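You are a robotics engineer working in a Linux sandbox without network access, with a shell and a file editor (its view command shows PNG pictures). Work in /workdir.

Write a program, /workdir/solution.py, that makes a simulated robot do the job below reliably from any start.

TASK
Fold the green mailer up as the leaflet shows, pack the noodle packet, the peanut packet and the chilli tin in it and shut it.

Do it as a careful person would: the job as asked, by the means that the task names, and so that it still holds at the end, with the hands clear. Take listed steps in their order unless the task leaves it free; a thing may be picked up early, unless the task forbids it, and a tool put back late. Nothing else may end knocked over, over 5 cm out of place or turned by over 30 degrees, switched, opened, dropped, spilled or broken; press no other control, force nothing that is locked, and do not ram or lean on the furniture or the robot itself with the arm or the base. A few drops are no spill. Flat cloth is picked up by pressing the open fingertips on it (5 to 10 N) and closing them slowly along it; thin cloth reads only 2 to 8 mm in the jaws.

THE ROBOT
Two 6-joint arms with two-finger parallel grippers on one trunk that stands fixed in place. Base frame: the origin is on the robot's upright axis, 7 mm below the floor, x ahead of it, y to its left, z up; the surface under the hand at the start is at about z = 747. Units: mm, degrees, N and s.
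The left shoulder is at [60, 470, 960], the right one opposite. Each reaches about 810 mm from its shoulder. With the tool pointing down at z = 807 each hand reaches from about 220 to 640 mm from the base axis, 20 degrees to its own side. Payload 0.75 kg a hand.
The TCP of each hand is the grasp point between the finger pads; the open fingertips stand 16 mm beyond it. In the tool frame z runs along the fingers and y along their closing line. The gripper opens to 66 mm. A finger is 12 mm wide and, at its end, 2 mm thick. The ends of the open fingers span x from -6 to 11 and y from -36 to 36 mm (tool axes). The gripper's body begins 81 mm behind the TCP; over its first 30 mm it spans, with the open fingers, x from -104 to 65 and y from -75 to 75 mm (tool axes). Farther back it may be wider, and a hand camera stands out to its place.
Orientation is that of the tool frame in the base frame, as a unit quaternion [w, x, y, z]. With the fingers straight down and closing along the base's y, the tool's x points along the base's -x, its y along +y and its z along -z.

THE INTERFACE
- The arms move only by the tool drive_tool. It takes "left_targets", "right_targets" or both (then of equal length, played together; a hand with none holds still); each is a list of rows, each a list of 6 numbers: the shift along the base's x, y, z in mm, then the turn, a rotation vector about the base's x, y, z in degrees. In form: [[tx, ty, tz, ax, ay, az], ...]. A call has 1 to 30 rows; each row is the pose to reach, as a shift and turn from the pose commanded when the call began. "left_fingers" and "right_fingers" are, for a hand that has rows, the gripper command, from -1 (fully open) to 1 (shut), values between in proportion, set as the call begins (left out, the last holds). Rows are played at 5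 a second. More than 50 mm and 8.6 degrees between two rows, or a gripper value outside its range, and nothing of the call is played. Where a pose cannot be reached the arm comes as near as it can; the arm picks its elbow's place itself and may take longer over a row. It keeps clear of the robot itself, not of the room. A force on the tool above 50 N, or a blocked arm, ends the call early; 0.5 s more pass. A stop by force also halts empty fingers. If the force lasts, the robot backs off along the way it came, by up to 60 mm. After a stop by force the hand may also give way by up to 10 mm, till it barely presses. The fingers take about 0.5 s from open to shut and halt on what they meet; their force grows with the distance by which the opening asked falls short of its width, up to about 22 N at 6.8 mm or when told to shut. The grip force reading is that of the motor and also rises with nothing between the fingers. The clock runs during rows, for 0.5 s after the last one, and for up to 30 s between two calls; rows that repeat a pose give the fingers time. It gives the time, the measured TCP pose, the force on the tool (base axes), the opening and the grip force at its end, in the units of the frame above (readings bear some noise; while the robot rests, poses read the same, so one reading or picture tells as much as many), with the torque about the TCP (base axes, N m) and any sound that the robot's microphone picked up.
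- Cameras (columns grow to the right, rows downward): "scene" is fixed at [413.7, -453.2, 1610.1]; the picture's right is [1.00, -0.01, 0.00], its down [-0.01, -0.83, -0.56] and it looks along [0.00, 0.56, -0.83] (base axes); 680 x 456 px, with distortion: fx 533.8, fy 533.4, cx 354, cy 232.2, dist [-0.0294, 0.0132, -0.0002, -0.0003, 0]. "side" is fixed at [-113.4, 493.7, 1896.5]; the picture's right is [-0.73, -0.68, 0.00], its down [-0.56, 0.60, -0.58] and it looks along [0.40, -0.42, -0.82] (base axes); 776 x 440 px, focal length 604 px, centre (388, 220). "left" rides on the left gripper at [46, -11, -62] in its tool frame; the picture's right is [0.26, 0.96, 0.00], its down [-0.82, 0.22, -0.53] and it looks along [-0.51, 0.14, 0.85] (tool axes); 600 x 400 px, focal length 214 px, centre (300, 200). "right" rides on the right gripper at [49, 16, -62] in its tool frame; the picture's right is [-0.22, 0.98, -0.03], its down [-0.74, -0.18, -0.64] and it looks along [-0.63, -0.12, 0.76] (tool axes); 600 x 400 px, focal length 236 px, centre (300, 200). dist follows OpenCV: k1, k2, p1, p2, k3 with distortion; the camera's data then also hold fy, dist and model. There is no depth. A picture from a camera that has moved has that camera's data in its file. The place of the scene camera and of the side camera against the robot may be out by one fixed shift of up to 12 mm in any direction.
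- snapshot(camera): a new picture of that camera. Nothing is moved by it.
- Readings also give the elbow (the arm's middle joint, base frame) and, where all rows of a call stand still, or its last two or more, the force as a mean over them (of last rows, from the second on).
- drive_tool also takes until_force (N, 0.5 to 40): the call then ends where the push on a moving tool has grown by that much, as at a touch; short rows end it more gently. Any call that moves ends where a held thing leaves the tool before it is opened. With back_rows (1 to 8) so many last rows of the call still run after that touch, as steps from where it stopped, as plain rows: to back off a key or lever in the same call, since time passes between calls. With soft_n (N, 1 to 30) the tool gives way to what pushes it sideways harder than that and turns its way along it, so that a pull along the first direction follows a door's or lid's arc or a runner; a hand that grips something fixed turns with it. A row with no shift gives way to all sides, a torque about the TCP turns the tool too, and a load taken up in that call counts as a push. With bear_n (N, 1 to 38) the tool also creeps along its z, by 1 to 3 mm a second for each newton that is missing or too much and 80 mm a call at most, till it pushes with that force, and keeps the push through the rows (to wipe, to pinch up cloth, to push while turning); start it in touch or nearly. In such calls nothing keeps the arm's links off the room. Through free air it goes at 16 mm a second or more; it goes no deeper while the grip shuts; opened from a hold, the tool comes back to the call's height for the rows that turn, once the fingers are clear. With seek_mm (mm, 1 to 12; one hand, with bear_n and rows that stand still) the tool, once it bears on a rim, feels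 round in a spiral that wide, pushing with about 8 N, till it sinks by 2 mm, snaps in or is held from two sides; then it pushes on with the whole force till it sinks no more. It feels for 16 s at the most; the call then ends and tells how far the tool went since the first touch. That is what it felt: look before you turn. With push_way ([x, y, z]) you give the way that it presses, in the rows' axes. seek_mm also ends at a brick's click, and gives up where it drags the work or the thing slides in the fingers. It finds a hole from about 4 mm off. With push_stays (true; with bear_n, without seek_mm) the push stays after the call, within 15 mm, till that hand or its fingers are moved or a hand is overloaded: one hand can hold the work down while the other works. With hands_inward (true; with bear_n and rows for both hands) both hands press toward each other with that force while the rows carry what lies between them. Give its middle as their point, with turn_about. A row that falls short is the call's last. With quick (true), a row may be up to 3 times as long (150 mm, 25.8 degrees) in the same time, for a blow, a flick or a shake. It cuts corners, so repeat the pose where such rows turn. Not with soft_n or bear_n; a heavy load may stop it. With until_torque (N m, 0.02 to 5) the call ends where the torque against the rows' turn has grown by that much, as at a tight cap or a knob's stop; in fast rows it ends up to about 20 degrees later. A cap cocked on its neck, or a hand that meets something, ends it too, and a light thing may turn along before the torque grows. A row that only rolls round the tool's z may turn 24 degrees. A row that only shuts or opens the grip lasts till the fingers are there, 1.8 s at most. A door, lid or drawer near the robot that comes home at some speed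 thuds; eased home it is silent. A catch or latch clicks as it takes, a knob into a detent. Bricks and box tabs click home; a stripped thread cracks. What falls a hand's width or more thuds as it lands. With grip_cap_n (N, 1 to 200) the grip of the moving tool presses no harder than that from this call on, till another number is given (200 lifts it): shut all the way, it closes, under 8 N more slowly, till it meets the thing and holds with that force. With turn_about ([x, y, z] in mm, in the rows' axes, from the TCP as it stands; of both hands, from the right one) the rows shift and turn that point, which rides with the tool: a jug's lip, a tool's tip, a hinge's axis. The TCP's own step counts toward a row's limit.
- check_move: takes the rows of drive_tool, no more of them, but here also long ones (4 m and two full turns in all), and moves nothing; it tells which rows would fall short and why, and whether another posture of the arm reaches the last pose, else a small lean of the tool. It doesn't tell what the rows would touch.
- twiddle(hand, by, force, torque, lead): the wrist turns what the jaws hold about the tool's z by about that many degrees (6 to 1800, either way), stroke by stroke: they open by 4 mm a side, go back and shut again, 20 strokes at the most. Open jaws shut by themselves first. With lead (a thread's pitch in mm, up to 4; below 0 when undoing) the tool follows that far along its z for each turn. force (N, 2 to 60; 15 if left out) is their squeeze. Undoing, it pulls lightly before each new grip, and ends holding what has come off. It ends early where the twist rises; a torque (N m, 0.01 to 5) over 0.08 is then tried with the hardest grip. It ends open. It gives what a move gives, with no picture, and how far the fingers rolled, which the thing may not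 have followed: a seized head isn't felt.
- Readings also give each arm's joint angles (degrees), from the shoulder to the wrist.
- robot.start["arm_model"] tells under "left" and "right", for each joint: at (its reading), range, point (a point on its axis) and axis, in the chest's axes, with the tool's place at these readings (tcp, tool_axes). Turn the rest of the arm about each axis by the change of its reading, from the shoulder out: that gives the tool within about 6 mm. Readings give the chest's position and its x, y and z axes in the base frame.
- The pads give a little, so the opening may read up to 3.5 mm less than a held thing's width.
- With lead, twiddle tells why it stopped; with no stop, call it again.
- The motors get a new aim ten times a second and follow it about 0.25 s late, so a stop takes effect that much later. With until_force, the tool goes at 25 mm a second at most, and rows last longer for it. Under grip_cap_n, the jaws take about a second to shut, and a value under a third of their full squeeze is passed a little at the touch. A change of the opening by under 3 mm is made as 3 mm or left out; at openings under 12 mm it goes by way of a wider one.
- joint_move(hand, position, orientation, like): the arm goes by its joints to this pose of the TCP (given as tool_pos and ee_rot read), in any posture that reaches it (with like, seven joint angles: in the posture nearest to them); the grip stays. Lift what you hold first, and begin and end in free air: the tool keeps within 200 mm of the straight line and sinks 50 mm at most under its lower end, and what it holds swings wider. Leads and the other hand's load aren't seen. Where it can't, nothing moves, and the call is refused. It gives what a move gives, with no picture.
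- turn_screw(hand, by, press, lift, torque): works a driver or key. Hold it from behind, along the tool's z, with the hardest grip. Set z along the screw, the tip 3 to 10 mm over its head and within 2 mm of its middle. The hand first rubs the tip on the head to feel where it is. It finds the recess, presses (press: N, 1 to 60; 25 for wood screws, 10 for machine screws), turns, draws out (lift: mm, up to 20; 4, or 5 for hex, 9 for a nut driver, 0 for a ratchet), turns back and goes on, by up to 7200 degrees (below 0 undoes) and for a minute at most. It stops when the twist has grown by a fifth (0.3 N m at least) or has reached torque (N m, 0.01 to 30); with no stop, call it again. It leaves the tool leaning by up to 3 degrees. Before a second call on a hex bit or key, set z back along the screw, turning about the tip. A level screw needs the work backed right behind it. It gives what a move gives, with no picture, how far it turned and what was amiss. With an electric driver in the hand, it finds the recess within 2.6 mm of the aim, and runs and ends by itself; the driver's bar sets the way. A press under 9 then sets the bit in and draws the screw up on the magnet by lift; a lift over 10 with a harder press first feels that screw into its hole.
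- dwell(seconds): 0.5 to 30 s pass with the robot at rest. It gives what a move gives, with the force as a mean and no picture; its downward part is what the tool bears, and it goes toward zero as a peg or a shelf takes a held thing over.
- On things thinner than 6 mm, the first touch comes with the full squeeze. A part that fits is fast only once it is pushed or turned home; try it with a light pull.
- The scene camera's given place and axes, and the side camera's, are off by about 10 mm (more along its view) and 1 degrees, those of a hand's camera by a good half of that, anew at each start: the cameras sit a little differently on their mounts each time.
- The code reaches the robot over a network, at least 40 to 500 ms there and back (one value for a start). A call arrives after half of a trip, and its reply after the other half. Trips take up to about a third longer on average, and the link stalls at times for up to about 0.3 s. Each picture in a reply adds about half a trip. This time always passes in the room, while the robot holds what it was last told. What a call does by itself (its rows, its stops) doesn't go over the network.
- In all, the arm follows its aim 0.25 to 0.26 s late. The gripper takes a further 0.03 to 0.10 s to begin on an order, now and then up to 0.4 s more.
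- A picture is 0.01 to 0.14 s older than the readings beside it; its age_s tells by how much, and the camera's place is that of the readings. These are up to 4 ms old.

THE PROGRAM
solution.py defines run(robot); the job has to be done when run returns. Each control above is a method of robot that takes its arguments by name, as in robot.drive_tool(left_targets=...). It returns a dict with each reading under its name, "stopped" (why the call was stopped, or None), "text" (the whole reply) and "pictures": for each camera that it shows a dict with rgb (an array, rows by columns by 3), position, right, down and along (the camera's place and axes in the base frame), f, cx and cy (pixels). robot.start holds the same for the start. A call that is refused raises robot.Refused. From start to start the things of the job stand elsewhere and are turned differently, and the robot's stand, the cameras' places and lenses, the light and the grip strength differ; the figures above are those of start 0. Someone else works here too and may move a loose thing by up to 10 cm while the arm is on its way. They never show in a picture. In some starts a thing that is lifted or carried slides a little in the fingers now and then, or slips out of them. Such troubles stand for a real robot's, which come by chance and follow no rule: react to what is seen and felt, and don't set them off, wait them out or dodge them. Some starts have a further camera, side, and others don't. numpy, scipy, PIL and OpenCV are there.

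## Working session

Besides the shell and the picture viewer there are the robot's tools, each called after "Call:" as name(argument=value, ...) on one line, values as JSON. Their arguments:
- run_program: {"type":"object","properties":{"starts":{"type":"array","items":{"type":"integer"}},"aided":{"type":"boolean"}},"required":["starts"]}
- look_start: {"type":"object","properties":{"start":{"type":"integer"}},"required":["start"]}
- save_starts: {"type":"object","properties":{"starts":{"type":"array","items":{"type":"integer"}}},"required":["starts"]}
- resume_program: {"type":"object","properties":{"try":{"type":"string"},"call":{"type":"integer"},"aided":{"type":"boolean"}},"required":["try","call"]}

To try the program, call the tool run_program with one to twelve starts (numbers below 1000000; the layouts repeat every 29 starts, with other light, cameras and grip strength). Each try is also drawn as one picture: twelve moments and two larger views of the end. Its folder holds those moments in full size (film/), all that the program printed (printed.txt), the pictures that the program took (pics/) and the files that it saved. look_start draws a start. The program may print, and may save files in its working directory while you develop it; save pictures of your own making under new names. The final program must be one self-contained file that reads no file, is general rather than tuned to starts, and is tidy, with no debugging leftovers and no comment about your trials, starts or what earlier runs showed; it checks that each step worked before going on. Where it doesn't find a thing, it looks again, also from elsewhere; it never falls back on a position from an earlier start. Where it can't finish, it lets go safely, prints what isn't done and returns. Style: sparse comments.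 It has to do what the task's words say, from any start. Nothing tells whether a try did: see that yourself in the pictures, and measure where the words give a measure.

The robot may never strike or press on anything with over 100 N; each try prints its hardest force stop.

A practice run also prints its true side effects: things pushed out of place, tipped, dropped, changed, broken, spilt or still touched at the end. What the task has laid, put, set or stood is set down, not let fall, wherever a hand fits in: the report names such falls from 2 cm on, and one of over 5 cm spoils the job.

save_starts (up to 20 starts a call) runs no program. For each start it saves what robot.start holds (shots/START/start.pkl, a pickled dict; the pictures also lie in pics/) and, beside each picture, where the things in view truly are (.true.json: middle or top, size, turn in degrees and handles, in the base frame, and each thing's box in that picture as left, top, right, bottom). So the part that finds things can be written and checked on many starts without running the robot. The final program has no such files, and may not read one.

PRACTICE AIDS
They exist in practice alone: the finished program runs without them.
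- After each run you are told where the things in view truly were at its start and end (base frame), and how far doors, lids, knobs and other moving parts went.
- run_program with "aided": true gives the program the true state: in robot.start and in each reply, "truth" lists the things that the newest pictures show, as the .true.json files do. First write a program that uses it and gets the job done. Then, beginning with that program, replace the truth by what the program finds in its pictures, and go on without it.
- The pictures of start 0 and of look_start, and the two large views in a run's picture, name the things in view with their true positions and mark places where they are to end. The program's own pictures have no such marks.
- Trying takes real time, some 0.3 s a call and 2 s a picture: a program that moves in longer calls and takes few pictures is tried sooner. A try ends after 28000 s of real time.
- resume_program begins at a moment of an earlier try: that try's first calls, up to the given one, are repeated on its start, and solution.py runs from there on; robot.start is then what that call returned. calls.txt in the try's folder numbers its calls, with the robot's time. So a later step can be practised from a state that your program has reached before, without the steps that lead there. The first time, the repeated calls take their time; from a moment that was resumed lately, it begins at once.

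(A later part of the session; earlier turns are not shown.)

```bash
cd /workdir && cat src/4_moves.py
```

```text
# ---------------------------------------------------------------- hand movements, in the mailer's frame

# Poses, the jaws' opening and force limit, the longest step, the opening below which the card has slipped off,
# and how far the hand may end from its aim.
Move = namedtuple("Move", "poses width cap step least slack", defaults=(None, None, 30, 0, 25))


def crease_moment(angle, rest=0):
    """What a wall resists with; near flat, its ears bear on the side panels too."""
    return 5.07 * np.clip(angle - rest, 0, 0.38 * angle + 9) + 19 * max(0, angle - 140)


def press_down(u, v, R, width):
    return [Move([touch((u, v, 5.5 + up), R) for up in (25, 12, 3, 3, 0)], width)]


def press_rim():
    return [Move([touch((28, 88.5 + up, 69 + up), ori(-90, 72, 0)) for up in (40, 15, 4, 0, 0)], 0)]


def pinch_wall(side):
    s = SIGN[side]
    R = rot(V, -44) @ ori(-90 * s, 0, 90 * s)
    return [Move([touch((-35, 100 * s, 105), R), touch((-35, 90 * s, 85), R), touch((2, 90 * s, 45), R)], 30),
            Move([touch((2, 90 * s, 45), R)] * 4, 0)]


def pinch_lid(side, angle, wing):
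    def jaws(v, inward):
        R = rot(V, 90 - angle)
        return touch(HALF_U * U + R @ [-inward, SIGN[side] * v, 105], R @ ori(-90 * SIGN[side], 72, 0))
    return [Move([jaws(v, k * sin(wing)) for v, k in ((165, 30), (165, 30), (110, 30), (70, 0))], 44 + 40 * sin(wing)),
            Move([jaws(70, 0)] * 5, 0, 12, least=0.8)]


def pinch_wing(angle):
    def jaws(d, angle=angle + 3):
        return touch((187, -82 - d * cos(angle), d * sin(angle)), ori(90, 58, -90))
    return [Move([jaws(85), jaws(85), jaws(45), jaws(26, 32)], 22, step=12), Move([jaws(26, 32)] * 5, 0, least=0.8)]


def release(side, grip):
    out = grip.p - 62 * grip.R[:, 2]
    return Move([touch(p, grip.R) for p in (grip.p, grip.p, out + 8 * Z, out + 25 * Z + 30 * SIGN[side] * V)], 28)


def free_edge(name, u, v, roll):
    """Poses with the outer fingertip against the cut edge of a panel, by the panel's angle."""
    _, pivot, way, _ = PANELS[name]

    def edge(angle, inward=0, down=0, out=2, up=0, tilt=7):
        point = pivot + rot(np.cross(way, Z), angle) @ ((u, v, 0) - pivot) + out * way + up * Z
        return touch(point, ori(atan2(-way[1], -way[0]), tilt, roll), 33 * np.sign(roll), -inward * way - down * Z)
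    return edge


def prise(edge, lift, width, least):
    """Sets a fingertip on the table, closes it softly against the edge and lifts that by friction."""
    return [
        Move([edge(0, out=4, up=up) for up in (40, 15, 8, 2.5)] + [edge(0, 0, down, 4) for down in (1, 3)], 66),
        Move([edge(0, 3, down) for down in (3, 2, 1, 1, 3, 6, 13, 22, 22, 22, 22, 22, 13, 5, 3, 2, 1)]
             + [edge(angle, 3) for angle in (0, 1, 2, 3, 3)], 22, 2),
        Move([edge(3, out=4)] * 3 + [edge(0, 0, down, 4) for down in (0, 1, 3)], 66),
        Move([edge(0, 3, down) for down in (3, 2, 1, 1, 3, 6, 6)], 22, 2, least=30),
        Move([edge(0, 5, down) for down in (4, 3, 2, 1)] + [edge(a, 5) for a in (0, 1, 2, 4)] + lift, width, 4, least=least)]


def fork(angle, r, v, rest=None, force=(0, 0, 0), up=0):
    """The lower finger lies under the lid or the back wall, r from the wall's crease."""
    wall = rot(-V, angle)
    point = HALF_U * U + wall @ [r, v, up - np.interp(angle, (0, 8, 85, 150), (0.3, 8, 4, 7))]
    R = ori(*(np.interp(angle, (10, 85, 115, 135, 155), k)
              for k in ((82, 95, 97, 98, 99), (60, 68, 68, 62, 48), (-90, -15, 12, 17, 20))))
    if rest is not None:
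        force = wall[:, 2] * crease_moment(angle, rest) / r
    return touch(point, R, -33, force)


def prise_wing():
    edge = free_edge("right wing", 187, -136.1, -90)
    lift = [edge(a, np.interp(a, (15, 33), (5, 2)), up=min(0.6 * a, 12)) for a in (*range(6, 34, 3), 33, 33, 33)]
    return prise(edge, lift, 33, 0) + [Move([edge(28, up=6), edge(20, out=12, up=10), edge(20, out=12, up=50)], 66)]


def fork_lid(now, top):
    """Swings lid and back wall up; while they lie flat, the way under them leads through the prised-up wing."""
    def on_arc(angle, rest):
        return fork(angle, *(np.interp(angle, (0, 90, 135), k) for k in ((90, 80, 57), (-76, -68, -54))), rest)

    if now < 8:
        entry = [Move([fork(0, 100, -175, up=25), fork(0, 100, -150, up=10)], 66, step=12),
                 Move([fork(0, 97, -120, up=7), fork(0, 90, -76, up=5)], step=5)]
    else:
        entry = [Move([fork(now - 4, 86, -170, up=max(0, 20 - now)), fork(now - 4, 86, -73, up=max(0, 15 - now))], 66, step=20)]
    rest = 0.6 * (top - 16)
    return entry + [
        Move([on_arc(a, now) for a in [*np.arange(now + 6, top - 14, 6.5), *np.repeat((top - 12, top - 5, top), (3, 3, 14))]]),
        Move([on_arc(a, rest) for a in np.linspace(top - 8, rest - 5, 9)] + [fork(rest - 5, 82, -170)])]


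def raise_front(now, top=156):
    edge = free_edge("front", -119.4, 30, 90)

    def rim(angle):
        R = ori(0, np.interp(angle, (36, 60, 78), (17.4, 19, 16)), 90)
        depth = np.interp(angle, (36, 50, 60, 70), (0, 1, 6, 13))
        return touch(rot(V, angle) @ [-WALL, 30, -1.6] - HALF_U * U + depth * R[:, 2], R, 31, 5 * U)

    def face(angle, share=1.0, up=0, r=45):
        wall, R = rot(V, angle), ori(0, np.interp(angle, (75, 140), (16, 24)), 90)
        return touch(wall @ [-r, 30, -2] - HALF_U * U + up * Z, R, 17, wall[:, 2] * share * crease_moment(angle) / r)

    lift = [edge(a, 5, tilt=7 + 0.4 * max(0, a - 10)) for a in (6, 8, 10, 12, 15, 18, 21, 24, 28, 32, 36)]
    if now < 20:
        now, entry = 66, prise(edge, lift, 22, 26) + [Move([rim(a) for a in np.linspace(40, 64, 6)], slack=7.5)]
    else:
        entry = [Move([face(now - 16, 0, up, np.interp(now, (20, 70), (72, 45))) for up in (50, 50, 0)], 34)]
    return entry + [
        Move([face(a) for a in [*np.arange(now + 8, top - 3, 6.5)] + [top] * 24], 34),
        Move([face(a, a / 80 - 1) for a in np.linspace(top - 6, 80, 9)] + [face(76, 0), face(76, 0, 50)])]


def fold_ear(side, end, wall, now, top=124):
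    """Sweeps an ear inward; `end` is 1 at the back wall and -1 at the front wall."""
    s = SIGN[side]

    def ear(angle):
        inward, lean = 38 * sin(angle) - 5 * cos(angle), min(wall, 77) + np.interp(angle, (20, 110), (0, 6))
        azimuth, roll = (np.interp(angle, (30, 100), k) for k in (((92, 68), (-8, 0)) if end > 0 else ((94, 90), (8, 12))))
        return touch((end * (HALF_U + 14 * cos(lean) - inward * sin(lean)), s * (90 + 38 * cos(angle) + 5 * sin(angle)),
                      max(9, 14 * sin(lean) + inward * cos(lean))), ori(-s * azimuth, 47, s * roll))

    def beside(pose):
        return touch((pose.p[0], 165 * s, pose.p[2] + 10), pose.R)

    now = min(now, -24 if end > 0 else -30)
    first = ear(now - 15)
    behind = touch(first.p + 14 * end * U, first.R)
    near = beside(behind) if end > 0 else touch(behind.p + 70 * Z, first.R)
    return [Move([near, behind, first], 0, step=22),
            Move([ear(a) for a in [*np.arange(now, top, 10)] + [top] * 12]),
            Move([ear(a) for a in range(top - 15, 40, -15)] + [beside(ear(45))])]


def nip_ear(side, end, wall, _):
    """Pinches an ear flat against its wall, so that it comes to rest square, and sets that wall upright."""
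    def jaws(v, inward, angle=np.clip(wall, 72, 88)):
        R = rot(V, (90 - angle) * end)
        return touch(end * HALF_U * U + R @ [-end * inward, SIGN[side] * v, 45], R @ ori(-90 * SIGN[side], 72, 0))
    return [Move([jaws(150, 6), jaws(74, 6)], 40, step=15),
            Move([jaws(74, k) for k in (5, 4, 3, 2, 2, 2, 2, 2)] + [jaws(74, 2, 90)] * 4, 0, 14, least=2.5),
            Move([jaws(74, 5, 86), jaws(74, 9, 84), jaws(150, 9, 84)], 48)]


def pinch_ear(back):
    """Pinches the end of the right back ear and pulls it down, which draws its wall almost upright."""
    def jaws(z):
        return touch((9, -90, z), side_hand("right", -2, 28))

    high = jaws(5 + np.clip((85 - back) / 1.1, 0, 10))
    return [Move([jaws(85), jaws(25), high], 36), Move([high] * 6 + [jaws(5)] * 2, 0, least=0.8)]


def side_hand(side, tilt, lean):
    return rot(V, -lean) @ ori(-90 * SIGN[side], tilt, 90 * SIGN[side])


def tip_up(side, grip):
    """Poses in which a hand that pinches its side of the mailer tips the other side off the table."""
    edge = SIGN[side] * HALF_V * V
    return [touch(edge + R @ (grip.p - edge), R @ grip.R, 0, -14 * Z) for R in rot(-SIGN[side] * U, np.linspace(0, 21, 7))]


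def inner_wall(outer, bend, r, out):
    """(v, z) of a point outside the inner wall, which is bent by `bend` against the outer one."""
    return sum(length * np.array([cos(a), sin(a)]) for length, a in (
        (HALF_V, 0), (WALL, outer), (6.9, outer + bend / 2), (r, outer + bend), (out, outer + bend - 90)))


def roll_over(side, bends, lean, r=42, down=0):
    """One finger backs the outer wall while the other leads the inner wall round."""
    poses = []
    for bend in bends + bends[-1:] * 2:
        v, z = inner_wall(90, bend, r, 1.6)
        width, tilt = min(66, np.hypot(94.9 - v, z + r - WALL)), min(52, atan2(z + r - WALL, 94.9 - v))
        poses.append(touch((0, SIGN[side] * v, z), side_hand(side, tilt, lean), -SIGN[side] * width / 2, -down * Z))
    return Move(poses, width, step=12)


def behind_side(side, width, *stages):
    return Move([touch(np.r_[0, inner_wall(outer, bend, r, 2.5) * [SIGN[side], 1]], side_hand(side, tilt, 15),
                       -SIGN[side] * width / 2) for outer, bend, r, tilt in stages], width, step=15)


def under_side(side):
    return [behind_side(side, 0, (35, 0, 125, 35), (14, 0, 90, 48)), behind_side(side, 0, (18, 0, 48, 50))]


def raise_side(side):
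    return [behind_side(side, 30, (28, 8, 42, 50), (55, 14, 42, 52)),
            behind_side(side, 66, (65, 16, 42, 52), (80, 20, 42, 52), (90, 25, 42, 52)), roll_over(side, [45, 65, 80], 15)]


def raise_bent_side(side):
    last = roll_over(side, [65, 80], 15)
    p, R, _ = last.poses[0]
    return [Move([touch(p + (0, SIGN[side] * v, z), R) for v, z in ((85, 30), (85, 30), (60, 0))], 66, step=15), last]


def astride(side, down=0, tilt=-2, z=27):
    return touch((-3, 90.5 * SIGN[side], z), side_hand(side, tilt, 24), 0, -down * Z)


def finish_roll(side):
    return [roll_over(side, [100], 20), roll_over(side, [115], 26),
            *[roll_over(side, [bend], 27, 41, 2) for bend in (135, 150, 163)]]


def squeeze_side(side):
    """Pinches the rolled wall with a rocking motion that lifts its foot over the floor."""
    return [Move([astride(side, 0, -7, 20)] * 2, 23), Move([astride(side, 0, tilt, 20) for tilt in (-7, -7, -7, -5, -3, 0, 0, 0)], 0)]


def seat_tabs(side, grip=None, down=10):
    """Rocks the pinching fingers out and in again, so that the inner one draws the tabs down."""
    return [Move([astride(side, down, tilt, 20) for tilt in tilts], 0, cap)
            for tilts, cap in (((0, 0, 0, 4, 8, 8), grip), ((8, 8, 4, 0, -4, -7, -7, -7), None))]


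def press_top(side):
    over = astride(side, z=86)
    return [Move([astride(side)] * 3 + [over], 26), Move([over] * 3, 0),
            Move([astride(side, z=70)] + [astride(side, down, z=66) for down in (0, 4, 8, 12, 16, 16, 16, 8, 0)] + [over], step=8),
            Move([over] * 3, 26)]


def regrip(side):
    return [Move([astride(side)] * 3, 26, step=15), Move([astride(side)] * 4, 0)]


def poised(grasp):
    """Where a hand waits before a grasp, with the thing in its camera's sight."""
    return grasp.p + turned(grasp.R, [22, 0, -80])


def pick_up(grasp, width):
    first, near, above = (touch(p, grasp.R) for p in (poised(grasp), grasp.p + 22 * Z, grasp.p + 75 * Z))
    return [Move([first, near], width + 14), Move([grasp], step=6),
            Move([grasp] * 8, 0, 5, least=width - 14), Move([above], step=15, least=width - 14)]


def set_down(place, width=44):
    above = touch(np.r_[place.p[:2] - 25 * place.R[:2, 2], 118], place.R)
    return [Move([above], least=20), Move([above, place], step=10, least=20), Move([place] * 3, width + 10), Move([above], step=20)]


def flatten_wing():
    """Bends the prised-up wing back, out of the way of the side wall."""
    def jaws(angle, d=25):
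        return touch((HALF_U + 6 - d * sin(angle), -82 - d * cos(angle), 129), ori(90 - angle, 75, 0))
    return [Move([jaws(5, 95), jaws(5, 95), jaws(5)], 60, step=20), Move([jaws(5)] * 4, 0, least=0.8),
            Move([jaws(a) for a in (-20, -32, -32, -32, -8)]), Move([jaws(-8), jaws(-8), jaws(-8, 95)], 44)]


def nip_wing(side, lid):
    """Sweeps a wing inward, which draws the lid forward a little, and pinches it flat against the lid."""
    s = SIGN[side]

    def jaws(v, inward, z=129, azimuth=0, force=(0, 0, 0)):
        return touch((HALF_U + 2.2 - inward, s * v, z), ori(-s * (90 + azimuth), 75, 0), 0, force)

    def wing(angle, share=1):
        inward = 39 * sin(angle) - 5 * cos(angle) + np.interp(angle, (0, 30, 60, 100), (0, 15, 13, 2)) + 50 * sin(lid)
        force = share * crease_moment(max(angle, 0)) / 70 * np.array([-cos(angle), -s * sin(angle), 0])
        return jaws(82 + 39 * cos(angle) + 5 * sin(angle), inward, 114, np.interp(angle, (0, 50), (12, 0)), force)

    return [Move([jaws(165, -25, 122, 12)] * 2 + [wing(a) for a in (-25, *range(-10, 121, 10), 125, 125, 125)], 0, step=15),
            Move([wing(100, 0.3), wing(70, 0), jaws(130, 34), jaws(130, 10)], step=15),
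            Move([jaws(130, 10)] * 2 + [jaws(55, 10)], 40, step=12),
            Move([jaws(55, k) for k in (8, 6, 4, 2, 2, 2, 2, 2, 2, 2)], 0),
            Move([jaws(55, 6), jaws(55, 12), jaws(140, 12)], 44)]


def on_tuck(lid, tuck, point):
    """A point given from the tuck's crease (outward, left, toward its end), and the tuck's axes."""
    R = rot(-V, lid + tuck)
    return [HALF_U, 0, WALL] + rot(-V, lid) @ Z * LID + R @ point, R


def fold_tuck(lid, now, top=116):
    """Pinches the tuck from the side, sets the lid upright by it and bends it forward."""
    def jaws(angle, v=-52, d=40, lid=None):
        point, R = on_tuck(min(4, angle / 10) - 1 if lid is None else lid, angle, [0, v, d])
        return touch(point, R @ ori(90, 72, -180))

    rest, upright = 0.61 * (top - 15), [*np.arange(lid, -8 - 0.55 * lid, -6), -10] if lid > 8 else []
    return [Move([jaws(now, -130, 45, lid), jaws(now, lid=lid)], 40),
            Move([jaws(now, lid=k) for k in (lid, lid, lid, lid, *upright)], 0, least=0.8),
            Move([jaws(a) for a in [*np.arange(now, top, 7)] + [top] * 4 + [*np.arange(top - 7, rest, -7)]]),
            Move([jaws(rest), jaws(rest), jaws(rest, -150, 60)], 30)]


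def shut_lid(lid, tuck):
    """The front finger holds the tuck bent in while the rear one swings the lid down."""
    def front(lid, angle, gap=0, width=58):
        return touch(on_tuck(lid, angle, [1.6 + gap, 0, 40])[0], rot(V, 16) @ ori(90, 18, 0), width / 2)

    def rear(lid, tilt=None, down=0):
        R = rot(-V, lid - 28 if tilt is None else tilt) @ ori(90, np.interp(lid, (12, 50), (18, 0)), 0)
        return touch([HALF_U, 0, WALL] + rot(-V, lid) @ [1.6, 0, 75], R, -21, -down * Z)

    return [Move([front(lid, tuck, 35), front(lid, tuck, 15)], 58, slack=9),
            Move([front(*k) for k in ((lid, tuck), (5 + lid / 2, 76), (10, 92), (12, 105), (12, 114))], step=10, slack=13),
            Move([front(12, 115, width=42)] * 3, 42),
            Move([rear(a) for a in (20, 30, 40, 50, 58, 68)], step=10),
            Move([rear(70, 25), rear(76, 10), rear(84, 0)], step=8),
            *press_lid()[1:]]


def press_lid():
    def above(up, down=0):
        return touch((-18, 0, WALL + CARD / 2 + up), ori(90, 0, 0), -21, -down * Z)
    return [Move([above(110), above(10)], 42, step=10), Move([above(0, down) for down in (0, 4, 8, 12, 12, 12)], step=6)]


class Hold(namedtuple("Hold", "side moves force")):
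    """The hand that holds the mailer, the moves that take it there, and how hard it presses down."""

    def task(self, mailer):
        return self.side, self.moves(mailer)


HOLD_BASE = Hold("left", lambda m: press_down(-19, 70, ori(-77, 50, 0), 60), 27)
HOLD_WING = Hold("left", lambda m: press_down(160, 105, ori(-55, 56, 0), 36), 27)
HOLD_FLAT_EAR = Hold("left", lambda m: press_down(88, 116, ori(-65, 54, 0), 36), 27)
HOLD_ASIDE = Hold("left", lambda m: press_down(-20, 146, ori(-86, 40, 0), 62), 27)
HOLD_OUTER = Hold("left", lambda m: press_down(18, 114, ori(-86, 40, 0), 40), 27)
HOLD_EAR = Hold("right", lambda m: pinch_ear(m.rise()), 22)
HOLD_LEFT = Hold("left", lambda m: pinch_wall("left"), 17)
HOLD_RIGHT = Hold("right", lambda m: pinch_wall("right"), 17)
HOLD_RIM = Hold("left", lambda m: press_rim(), 12)

# The tin and the peanuts go side by side on the floor, and the noodles across both.
GOODS = [TIN, PEANUTS, NOODLES]
BERTHS = {TIN.name: touch((5, -38, 15), rot(U, -14) @ ori(0, 24, 180)), PEANUTS.name: touch((6, 27, 12), ori(0, 24, 180)),
          NOODLES.name: touch((4, -4, 33), rot(V, -16) @ ori(-90, 16, 0))}


class Fold(namedtuple("Fold", "name side moves hold expected enough")):
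    """A crease, the hand and moves that fold it, the other hand's hold, and the angles it should and must keep."""

    def tasks(self, mailer):
        return [(self.side, self.moves(mailer)), self.hold.task(mailer)]


# The nearer the hold lies to the line of the prising push, the less the blank turns away from it.
PRISES = [Fold("right wing", "right", lambda m: prise_wing(), hold, 28, 15) for hold in (HOLD_WING, HOLD_FLAT_EAR, HOLD_BASE)]
WALLS = [Fold("back", "right", lambda m: fork_lid(m["back"], 90), HOLD_BASE, 44, 34),
         Fold("back", "right", lambda m: fork_lid(m["back"], 155), HOLD_ASIDE, 80, 70),
         Fold("front", "right", lambda m: raise_front(m["front"]), HOLD_OUTER, 86, 79)]
EARS = [Fold(f"{side} {wall} ear", side, lambda m, f=moves, s=side, w=wall, e=end: f(s, e, m[w], m[f"{s} {w} ear"]), hold, *angles)
        for side, hold in (("right", HOLD_OUTER), ("left", HOLD_EAR))
        for moves, *angles in ((fold_ear, 66, 45), (nip_ear, 90, 78)) for wall, end in (("back", 1), ("front", -1))]
FLAT_WING = Fold("right wing", "right", lambda m: flatten_wing(), HOLD_LEFT, -8, 6)
FLAPS = [Fold("left wing", "left", lambda m: nip_wing("left", m["lid"]), HOLD_RIGHT, 90, 65),
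         Fold("tuck", "right", lambda m: fold_tuck(m["lid"], m["tuck"]), HOLD_LEFT, 59, 40),
         Fold("right wing", "right", lambda m: nip_wing("right", m["lid"]), HOLD_LEFT, 90, 65)]
```

```bash
cd /workdir && head -c 29000 src/6_job.py
```

```text
# ---------------------------------------------------------------- the job

ROOM = 14


def apart(a, b):
    return norm((a - b) * [1, 1, 0, 2.5])


def placed(points, places):
    return points @ rot(Z, -places[..., 3]) + places[..., None, :3]


def sketches(tasks):
    """For each hand and its moves: the hand, a few poses and the jaws' opening."""
    return [(side, key_poses(moves), 54 if moves[0].width is None else moves[0].width) for side, moves in tasks]


class Job(Cell):
    """One hand always holds the mailer while the other folds."""

    holder = None
    force = 0
    push = np.zeros(6)
    keep_clear = []

    def act(self, side, move):
        """Plays one move, while a hand that presses the blank down leans against its push."""
        arm, other = self.arms[side], self.arms[OTHER[side]]
        poses, hold = [arm.aim()], other.aim()
        for pose in move.poses:
            pose = self.mailer.to_base(pose)
            poses += between(poses[-1], pose, min(move.step, 12 / max(0.1, unit(poses[-1].p - pose.p)[2])), 7)
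        paths = {side: arm.follow(poses[1:])}
        if self.holder == other.side and other.width > 25:
            shares = [(-0.5 * pose.push[:3] * [1, 1, 0], pose.p - hold.p) for pose in poses[1:]]
            paths[other.side] = [(other.q_aim, self.push + np.r_[f, np.cross(lever, f) * Z]) for f, lever in shares]
        self.play(paths, {} if move.width is None else {side: move.width}, move.cap)
        if arm.width < move.least:
            raise Stuck("the fingers lost their hold")
        if norm(arm.pose().p - poses[-1].p) > move.slack:
            raise Stuck(f"the {side} hand was held off its way")

    def give_way(self, side, points, sizes=0):
        """Parks an idle arm that is near the points."""
        middles, radii = self.arms[side].balls(self.arms[side].q)
        if self.holder != side and (np.min(norm(points[..., None, :] - middles) - radii, -1) - sizes).min() < 12:
            self.park(side)

    def approach(self, side, moves, later=()):
        """Goes to where the moves begin, with the wrist in the posture that suits them and what comes later."""
        arm = self.arms[side]
        (_, room), (q, ahead) = (arm.ease(*self.mailer.to_base(key_poses(k))[:2]) for k in (moves, [*moves, *later]))
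        q = q[np.argmax(np.minimum(room, 12) + np.minimum(ahead, 22) / 2 - norm(q[:, 0] - arm.q) / 100)]
        self.give_way(OTHER[side], *arm.balls(q))
        self.travel(side, q[0])

    def perform(self, side, moves, later=()):
        self.approach(side, moves, later)
        if not self.holder or not self.arms[self.holder].push.any():
            self.renew_hold()
            self.look()
        self.play_all(side, moves)

    def renew_hold(self):
        if self.holder:
            self.bear(self.holder, self.force)
            self.push = self.arms[self.holder].push

    def grip(self, side):
        """Where a hand is on the mailer, turned as it was told to."""
        return self.mailer.from_base(Pose(self.arms[side].pose().p, self.arms[side].aim().R))

    def shift(self, side, ways, width=None, down=0):
        """Moves a hand from where it is, without turning it."""
        p, R, _ = self.grip(side)
        self.act(side, Move([touch(p + way, R, 0, -k * Z) for way, k in zip(ways, np.resize(down, len(ways)))], width))

    def bear(self, side, force):
        """Presses a hand down in stages and short of the force stop, which counts the joints' friction in."""
        arm, now = self.arms[side], -self.arms[side].push[2]
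        goal = min(force * 0.8 ** arm.overloads, now + 15, max(10, now + 39 - arm.felt))
        self.shift(side, np.zeros((4, 3)), down=np.linspace(now, goal, 5)[1:])
        if now + 15 == goal < force:
            self.bear(side, force)

    def let_go(self, side):
        self.bear(side, 0)
        self.arms[side].overloads = 0
        if self.arms[side].pinches():
            self.act(side, release(side, self.grip(side)))
        else:
            self.shift(side, [16 * (Z - self.grip(side).R[:, 2])])
        if self.holder == side:
            self.holder = None

    def hold(self, side, moves, force):
        """Takes hold of the mailer, and only then frees the other hand."""
        def miss():
            return norm((self.grip(side).p - moves[-1].poses[-1].p) * [1, 1, 2])

        if moves and (self.holder != side or miss() > 10):
            if self.holder == side:
                self.let_go(side)
            self.perform(side, moves, [Move(tip_up(side, moves[-1].poses[-1]))] * (moves[-1].width == 0))
        elif self.holder == side and self.force == force:
            return
        self.bear(side, force)
        if self.holder == OTHER[side]:
            self.let_go(self.holder)
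        self.holder, self.force, self.push = side, force, self.arms[side].push
        self.look()
        if moves and miss() > 14:
            raise Stuck(f"the {side} hand has no good hold")

    def strain(self, places, side, keys, width):
        """By place of the mailer, how much a hand lacks of room to its limits, to things and to the table's edge."""
        arm = self.arms[side]
        wrists = [arm.wrist()] if norm(keys.p - self.grip(side).p).min() < 20 else [0, 1]
        q, room = arm.ease(placed(keys.p, places), rot(Z, places[..., 3:]) @ keys.R)
        middles, radii = arm.balls(q[0], width)
        distances = [block.distance(middles) for block in self.blocks.values()]
        distances.append(PLATFORM.distance(arm.balls(q[0] - arm.offset, width)[0]))  # as the robot itself reckons
        gaps = [room.take(wrists, 0).max(0)] + [(distance - radii).min((-1, -2)) for distance in distances]
        over = np.where(middles[..., 2] < self.mailer["z"] + 10, self.overhang(middles), 0).max((-1, -2))
        return np.sum(np.clip([*(ROOM - np.array(gaps)), over], 0, None) ** 4, 0)

    def card_gap(self, places):
        edges = placed(self.mailer.local().cloud()[-len(EDGE_POINT) // 2::2], places)
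        blocks = [*self.blocks.values(), self.blocks["board"]._replace(half=self.blocks["board"].half + 25 * Z)]
        gaps = [block.distance(edges) for block in blocks] + [norm(edges[..., :2] - p) - 65 for p in self.keep_clear]
        return np.min(gaps, (0, -1))

    def hardship(self, places, tasks):
        over = self.overhang(placed(PANELS["base"].outline, places)).max(-1)
        own = np.sum(np.clip([over, 2 * (9 - self.card_gap(places))], 0, None) ** 4, 0)
        return np.sqrt(own + sum(self.strain(places, *task) for task in tasks)) / 10

    def least_hardship(self, tasks):
        return self.hardship(self.best_place(tasks), tasks)

    def best_place(self, tasks, later=()):
        """The place for the mailer that leaves the hands most room."""
        now = self.mailer.state[:4]

        def cost(places):
            total = self.hardship(places, tasks) + apart(places, now) / 150
            if self.pinched():
                p, R, _ = self.grip(self.holder)
                way, keys = np.linspace(now, places, 6)[1:], Pose(np.array([p, p - 45 * R[:, 2]]), np.array([R, R]))
                total += np.sqrt(self.strain(way, self.holder, keys, 9)).max(0) / 25
                total += 3 * (min(5, self.card_gap(now)) - self.card_gap(np.linspace(now, places, 8)[1:-1]).min(0)).clip(0)
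            return total + sum(np.minimum(self.strain(places, *task) ** 0.25, 30) for task in later) / 6

        return breed(cost, now, [80, 80, 0, 30], self.rng)

    def pushes(self):
        """Ways of a fingertip against the free edges that lie on the table, and where they take the mailer."""
        local = self.mailer.local()
        (R, t), card = local.frames(), local.cloud()
        points, tree = turned(R[EDGE_PANEL], EDGE_POINT) + t[EDGE_PANEL], cKDTree(card * [1, 1, 0.3])
        free = (points[:, 2] < 1) & (tree.query(points + 16 * EDGE_OUT)[0] > 14)
        for along in (-16, 16):
            free &= tree.query(points + along * EDGE_ALONG - 3 * EDGE_OUT)[0] < 6.5
        points, inward = points[free][::2], -EDGE_OUT[free][::2]
        middle = card.mean(0) * [1, 1, 0]
        spin = np.cross(points - middle, inward) / np.mean(norm(card[card[:, 2] < 1] - middle) ** 2)
        pace = 4 / norm(inward + np.cross(spin, points - middle))[:, None]
        places = [np.tile(self.mailer.state[:4], (len(points), 1))]
        for _ in range(30):
            shift = turned(rot(Z, places[-1][:, 3]), inward - np.cross(spin, middle))
            places.append(places[-1] + np.c_[shift, np.degrees(spin[:, 2])] * pace)
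        return points, inward, np.stack(places, 1)

    def nudge(self, place):
        """Pushes the mailer toward a place with the shut fingertips; False if no push brings it nearer."""
        points, inward, places = self.pushes()
        gaps = self.card_gap(places)
        cost = apart(places, place) + 3 * np.maximum.accumulate((np.minimum(gaps[:, :1], 6) - gaps).clip(0), 1)
        gauges = {side: self.gauge(side) for side in SIGN}
        for i, k in zip(*np.unravel_index(np.argsort(cost, None), cost.shape)):
            if cost[i, k] > cost[i, 0] * 0.95 - 1:
                return False
            stage, gap, up = np.array([(0, 15, 70), (0, 15, 0), *[(n, 4, 0) for n in (*range(0, k, 4), k, k)],
                                       (k, 15, 3), (k, 15, 70)]).T
            turns = rot(Z, places[i, stage, 3])
            way = turned(turns, points[i] - np.outer(gap, inward[i]) + np.outer(up, Z)) + places[i, stage, :3]
            for side in sorted(SIGN, key=lambda s: -SIGN[s] * (points[i, 1] - 60)):
                outward = atan2(*(way[0] - self.arms[side].chain.shoulder)[1::-1]) - self.mailer["yaw"]
                R = np.array([turns @ ori(outward, *angles) for angles in product((0, -20, 20, 36, -36), (0, 90, -90))])
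                q, room = self.arms[side].ease(way, R)
                for wrist, n in np.argwhere(room > 6):
                    if any(map(self.arms[side].digs, q[wrist, n, 1:], unit(np.diff(way[1:-3], axis=0)))):
                        continue
                    gap = gauges[side](q[wrist, n], 0)[1]
                    if gap[..., 3:].min() > 4 and gap[:3, :, 2].min() > 10 and self.overhang(way).max() < 0:
                        if gap[..., 1].min() < 100 or self.arms[OTHER[side]].pose().p[2] < place[2] + 150:
                            self.park(OTHER[side])
                        self.travel(side, q[wrist, n, 0])
                        forces = (1.5 * turns @ inward[i] - 3.5 * Z) * (up == 0)[:, None]
                        poses = [self.mailer.from_base(touch(*pose, 0, f)) for *pose, f in zip(way, R[n], forces)]
                        self.act(side, Move(poses[:1] * 3 + poses, 0, step=18))
                        self.mailer.state[:4] = places[i, k]
                        return True

    def carry(self, place, sides):
        """Slides the mailer to a place by the wall that a hand pinches; the other hand may ride along."""
        now = self.mailer.state[:4]
        way = np.array([now, *np.linspace(now, place, int(apart(place, now) / 14) + 2) + [0, 0, 4, 0], place])
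        grips = {side: touch(*self.grip(side)[:2], 0, -Z) for side in sides}
        paths = {side: self.arms[side].follow([Mailer(k).to_base(grip) for k in way]) for side, grip in grips.items()}
        if len(sides) == 1:
            self.give_way(OTHER[self.holder], placed(self.mailer.local().cloud(), way))
            self.give_way(OTHER[self.holder], *self.arms[self.holder].balls(np.array(paths[self.holder])[:, 0]))
        self.play(paths)
        self.mailer.state[:4] = place
        self.renew_hold()

    def pinched(self):
        return self.holder and self.arms[self.holder].pinches()

    def handles(self):
        """The hands and moves by which the mailer can be pinched as it is now."""
        mailer, lean = self.mailer, self.mailer["back"] + 0.4 * self.mailer["lid"]
        if mailer["back"] < 8 and mailer["right wing"] > 14:
            yield "right", pinch_wing(mailer["right wing"])
        for side in ("right", "left"):
            if mailer["back"] > 34 and mailer["lid"] < 20:
                yield side, pinch_wall(side) if mailer[side + " top"] > 70 else pinch_lid(side, lean, mailer[side + " wing"])

    def make_room(self, *tasks, later=(), both=False):
        """Moves the mailer to where the hands can do the tasks, and if possible the later ones too."""
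        tasks, later, now = sketches(tasks), sketches(later), self.mailer.state[:4]
        if self.hardship(now, tasks) < 4:
            return
        for side, moves in self.handles():
            if not self.pinched() and self.strain(now, side, key_poses(moves), 44) < 12 ** 4:
                if self.hardship(now, tasks) < self.least_hardship(tasks) + 3:
                    return
                self.hold(side, moves, 1)
        place = self.best_place(tasks, later)
        for count in range(0, 12, 3 if self.pinched() else 1):
            if self.hardship(now, tasks) < self.hardship(place, tasks) + 3 + count or apart(now, place) < 5 + count:
                return
            if self.pinched():
                self.carry(place, SIGN if both else [self.holder])
            else:
                if self.holder:
                    self.let_go(self.holder)
                if not self.nudge(place):
                    return
            self.look()

    def back_off(self, side):
        """Frees a hand after a mishap, and renews the other's hold."""
        with suppress(Stuck):
            self.shift(side, [-45 * self.grip(side).R[:, 2] + 10 * Z], 66)
        if self.holder == side:
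            self.holder = None
        with suppress(Stuck):
            self.renew_hold()

    def clear_hands(self):
        for side in sorted(SIGN, key=lambda s: s == self.holder):
            with suppress(Stuck):
                if self.arms[side].pose().p[2] < self.mailer["z"] + 150:
                    self.let_go(side)
            with suppress(Stuck):
                self.park(side)

    def review(self, side, *creases):
        """Looks at the creases with one hand drawn back or, if that is not enough, with both out of the way."""
        try:
            self.step_back(side)
            self.look(*creases)
        except Stuck:
            self.clear_hands()
            self.step_back(OTHER[side])
            self.look(*creases)

    def crease(self, fold, later=()):
        """Repeats a fold till its crease stays folded."""
        name, side, moves, hold, expected, enough = fold
        for _ in range(6):
            most = max(self.mailer[name], expected) + 8
            try:
                if self.holder != hold.side and hold.moves(self.mailer)[-1].width == 0:
                    self.make_room(hold.task(self.mailer))
                    self.hold(*hold.task(self.mailer), hold.force)
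                self.make_room(*fold.tasks(self.mailer), later=later)
                self.hold(*hold.task(self.mailer), hold.force)
                self.perform(side, moves(self.mailer))
                self.mailer[name] = expected
                self.mailer["lid"] *= name != "tuck"
            except Stuck as mishap:
                print(f"folding the {name}: {mishap}")
                self.back_off(side)
            self.review(side, name)
            self.mailer[name] = min(self.mailer[name], most)
            if (self.mailer[name] - enough) * (expected - enough) >= 0:
                return
        raise Stuck(f"the {name} does not stay folded")

    def creases(self, folds, ahead=()):
        for i, fold in enumerate(folds):
            mailer, later = Mailer(self.mailer.state), []
            for before, coming in zip([*folds, *ahead][i:i + 3], [*folds, *ahead][i + 1:]):
                mailer[before.name] = before.expected
                later += coming.tasks(mailer)
            self.crease(fold, later)

    def raise_back(self):
        def strain(fold):
            return self.strain(self.mailer.state[:4], *sketches(fold.tasks(self.mailer))[1])

        self.make_room(*PRISES[0].tasks(self.mailer), later=WALLS[0].tasks(self.mailer))
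        prising = min(PRISES, key=lambda fold: max(strain(fold), (ROOM - 4) ** 4))
        self.creases([prising] + WALLS[:2], WALLS[2:] + EARS)

    def play_all(self, side, moves):
        for move in moves:
            self.act(side, move)

    def scoop(self, side, later):
        """Gets a finger under a flat side while the holding hand tips the mailer."""
        beside, under = under_side(side)
        self.perform(side, [beside], later)
        tipped = tip_up(self.holder, self.grip(self.holder))
        self.act(self.holder, Move(tipped))
        try:
            self.act(side, under)
        finally:
            self.act(self.holder, Move(tipped[::-1]))
            self.renew_hold()
        self.mailer[side + " outer"] = 28
        self.look(side + " outer")
        if self.mailer[side + " outer"] < 12:
            raise Stuck("the side does not lie on the finger")

    def roll_side(self, side):
        """Rolls a side wall over the ears and pinches it shut."""
        mailer, other = self.mailer, OTHER[side]
        bent = mailer[side + " top"] + mailer[side + " inner"] > 50
        lift = raise_bent_side(side) if bent else under_side(side) + raise_side(side)
        finish = finish_roll(side) + seat_tabs(side)
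        if side == "left" and (self.holder != other or self.grip(other).p[0] < 5.5 or abs(mailer.rise() - 85.5) > 4):
            if self.holder == other:
                self.let_go(other)
            mailer["back"] = 81
            self.look()
        if side == "left" or self.holder != other:
            hold = HOLD_EAR if side == "left" else HOLD_LEFT
            self.hold(*hold.task(mailer), hold.force)
        tipping = (other, [Move(tip_up(other, self.grip(other)), 9)])
        ahead = finish
        if self.least_hardship(sketches([(side, lift + finish), tipping])) > 10:
            # The mailer can come nearer to this arm only once the side is off the table.
            ahead = [Move([Pose(pose.p + 90 * SIGN[side] * V, pose.R) for pose in move.poses]) for move in finish]
        self.make_room((side, lift + ahead), tipping)
        if bent:
            self.perform(side, lift, ahead)
        else:
            self.scoop(side, lift + ahead)
            self.play_all(side, raise_side(side))
        mailer.fold(side, {"outer": 90, "top": 67, "inner": 12, "back ear": 90, "front ear": 90})
        self.make_room((side, finish), (other, [Move([self.grip(other)], 9)]), both=True)
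        self.play_all(side, finish_roll(side))
        for _ in range(7):
            if self.arms[side].width > 10:
                self.play_all(side, squeeze_side(side))
        if self.arms[side].width > 12:
            raise Stuck("the wall does not close")
        mailer.fold(side, {"top": 81, "inner": 99})
        mailer["back"] = mailer["front"] = 86 if side == "left" else 89

    def seat(self, side):
        for grip, down in ((None, 10), (None, 16), (14, 18), (14, 20), (10, 20), (10, 22), (8, 22), (8, 22)):
            if self.clicks < 2:
                self.play_all(side, seat_tabs(side, grip, down))
        self.bear(side, 0)
        self.shift(side, [0 * Z] * 2, 26)
        self.look()
        if self.clicks < 2:
            self.play_all(side, press_top(side))
        if self.clicks < 2:
            raise Stuck("the tabs did not click")
        self.play_all(side, regrip(side))

    def lock(self, side):
        self.clicks = 0
        for _ in range(4):
            try:
                if side == FLAT_WING.side and FLAT_WING.enough < self.mailer[FLAT_WING.name] < 40:
                    self.crease(FLAT_WING)
                self.roll_side(side)
                self.seat(side)
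                self.hold(side, None, 12)
            except Stuck as mishap:
                print(f"locking the {side} side: {mishap}")
                self.back_off(side)
            if self.clicks >= 2:
                return
            self.mailer.fold(side, {part: 0.61 * max(0, self.mailer[f"{side} {part}"] - 15) for part in ("outer", "top", "inner")})
            self.clear_hands()
            self.review(side, side + " outer", side + " top", side + " inner", side + " wing")
        raise Stuck(f"the {side} side does not lock")

    def best_grasp(self, good, block):
        """The grasp with room for arm and fingers that leans most nearly as the hand will in the mailer."""
        arm, gauge, berth = self.arms["left"], self.gauge("left"), BERTHS[good.name]
        ease, last = np.array([9, 20, 7, 9, 2.5]), arm.postures(*self.mailer.to_base(berth)[:2])

        def grasp(turn, lean, tilt, along, across):
            frame = block.R @ rot(Z, turn)
            offset = np.stack([along, across, np.abs(tilt) / 6 - 2], -1)
            return Pose(block.middle + turned(frame, offset), frame @ rot(X, tilt) @ ori(0, lean, 0))

        def cost(x):
            p, R, _ = pose = grasp(*x.T)
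            q, room = arm.ease(np.stack([p, p + 75 * Z, poised(pose)], 1), np.stack([R] * 3, 1))
            lack = np.c_[10 - room.max(0), 6 - gauge(q[0], 2 * block.half[1] + 14)[1][..., 1:].min((1, 2))]
            off = np.c_[((x[:, 0] + 90) % 180 - 90) * (good is not TIN), x[:, 1:] - level[1:]]
            swing = norm(q[room.argmax(0), range(len(x)), :1] - last).min(1)
            return norm(lack.clip(0) / 2.5) ** 2 + norm(off / ease) ** 2 + swing / 150

        level = np.array([0, -np.degrees(np.arcsin(berth.R[2, 0])), 0, 0, 0])
        spread = np.r_[60, ease[1:]] if good is TIN else ease
        found = np.array([breed(cost, level + [turn, 0, 0, 0, 0], spread, self.rng) for turn in (0, 180)])
        return grasp(*found[cost(found).argmin()])

    def fetch(self, good):
        """Takes a good, after a last look from just above it, and sets it down in the mailer."""
        arm, planned = self.arms["left"], self.blocks.pop(good.name)
        grasp, width = self.best_grasp(good, planned), 2 * planned.half[1]
        self.approach("left", pick_up(self.mailer.from_base(grasp), width))
        self.spot(self.view("left"), good, planned.middle, norm(planned.half) + 16, 0.42)
        seen = self.blocks.pop(good.name, None)
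        if not seen or norm(seen.middle - planned.middle) > 14 or abs(seen.R[:, 0] @ planned.R[:, 1]) > sin(9):
            raise Stuck("it is no longer where it was")
        grasp = Pose(grasp.p + seen.middle - planned.middle, grasp.R)
        self.play_all("left", pick_up(self.mailer.from_base(grasp), width))
        held, arm.carried = arm.width, np.array([(TIP[0] + k * (planned.half[0] - 20), 0, TIP[2], 26) for k in (-1, 1)])
        try:
            self.perform("left", set_down(BERTHS[good.name], held))
        except Stuck:
            if abs(arm.width - held) < 4:
                put_back = set_down(self.mailer.from_base(grasp), held)
                self.approach("left", put_back)
                self.play_all("left", put_back)
            raise
        finally:
            arm.carried = arm.carried[:0]

    def stow(self, goods):
        """Gets the first of the goods into the mailer, also after it was moved or has slipped."""
        good = goods[0]
        for attempt in range(6):
            self.shift("left", [0 * Z], 66)
            self.seek([good], goods)
            self.look()
            if attempt and self.mailer.holds(self.blocks[good.name].middle):
                return self.blocks.pop(good.name)
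            try:
                return self.fetch(good)
            except Stuck as mishap:
                print(f"packing the {good.name}: {mishap}")
                self.shift("left", [0 * Z, 0 * Z, 60 * Z], max(self.arms["left"].width + 10, 30))
        raise Stuck(f"the {good.name} does not get into the mailer")

    def pack(self):
        self.keep_clear = [self.blocks[good.name].middle[:2] for good in GOODS]
        with suppress(Stuck):
            self.make_room(*[("left", set_down(berth)) for berth in BERTHS.values()], HOLD_RIGHT.task(self.mailer))
        self.keep_clear = []
        self.let_go("right")
        self.park("right")
        for k in range(len(GOODS)):
            self.stow(GOODS[k:])

    def tucked_in(self):
        lid, tuck = self.mailer["lid"], self.mailer["tuck"]
        return lid > 72 or self.mailer.local().holds(on_tuck(lid, tuck, [-6, 0, 45])[0])

    def shut(self):
        """Shuts the lid till it is felt to be level with the rim and seen to stay down."""
        mailer = self.mailer
        for _ in range(4):
            level = False
            for _ in range(2):
                if not self.tucked_in() and (mailer["lid"] > 13 or mailer["tuck"] < 45):
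                    self.crease(FLAPS[1]._replace(hold=HOLD_RIM if mailer["lid"] > 20 else HOLD_LEFT))
            try:
                self.make_room(("right", shut_lid(0, 59)), HOLD_RIM.task(mailer))
                self.hold(*HOLD_RIM.task(mailer), HOLD_RIM.force)
                self.perform("right", press_lid() if self.tucked_in() else shut_lid(mailer["lid"], mailer["tuck"]))
                level = abs(self.grip("right").p[2] - WALL) < 7
                mailer["lid"] = mailer["tuck"] = 90
                self.let_go("left")
                self.shift("right", [10 * Z, 100 * Z])
            except Stuck as mishap:
                print(f"shutting the lid: {mishap}")
                self.back_off("right")
            self.review("right", "lid", "tuck")
            if level and mailer["lid"] > 72:
                return
        raise Stuck("the lid does not stay shut")

    def steps(self):
        return [("finding the things", self.calibrate),
                ("raising the back wall", self.raise_back),
                ("raising the front wall", lambda: self.creases(WALLS[2:], EARS)),
                ("folding the ears in", lambda: self.creases(EARS)),
                ("locking the left side", lambda: self.lock("left")),
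                ("locking the right side", lambda: self.lock("right")),
                ("packing the goods", self.pack),
                ("folding the lid's flaps", lambda: self.creases(FLAPS)),
                ("shutting the lid", self.shut)]


def run(robot):
    job = Job(robot)
    steps = job.steps()
    try:
        while steps:
            steps[0][1]()
            steps.pop(0)
    except Stuck as reason:
        print(f"Stopped: {reason}. Not done: {', '.join(name for name, _ in steps)}.")
    if job.mailer:
        job.clear_hands()
```

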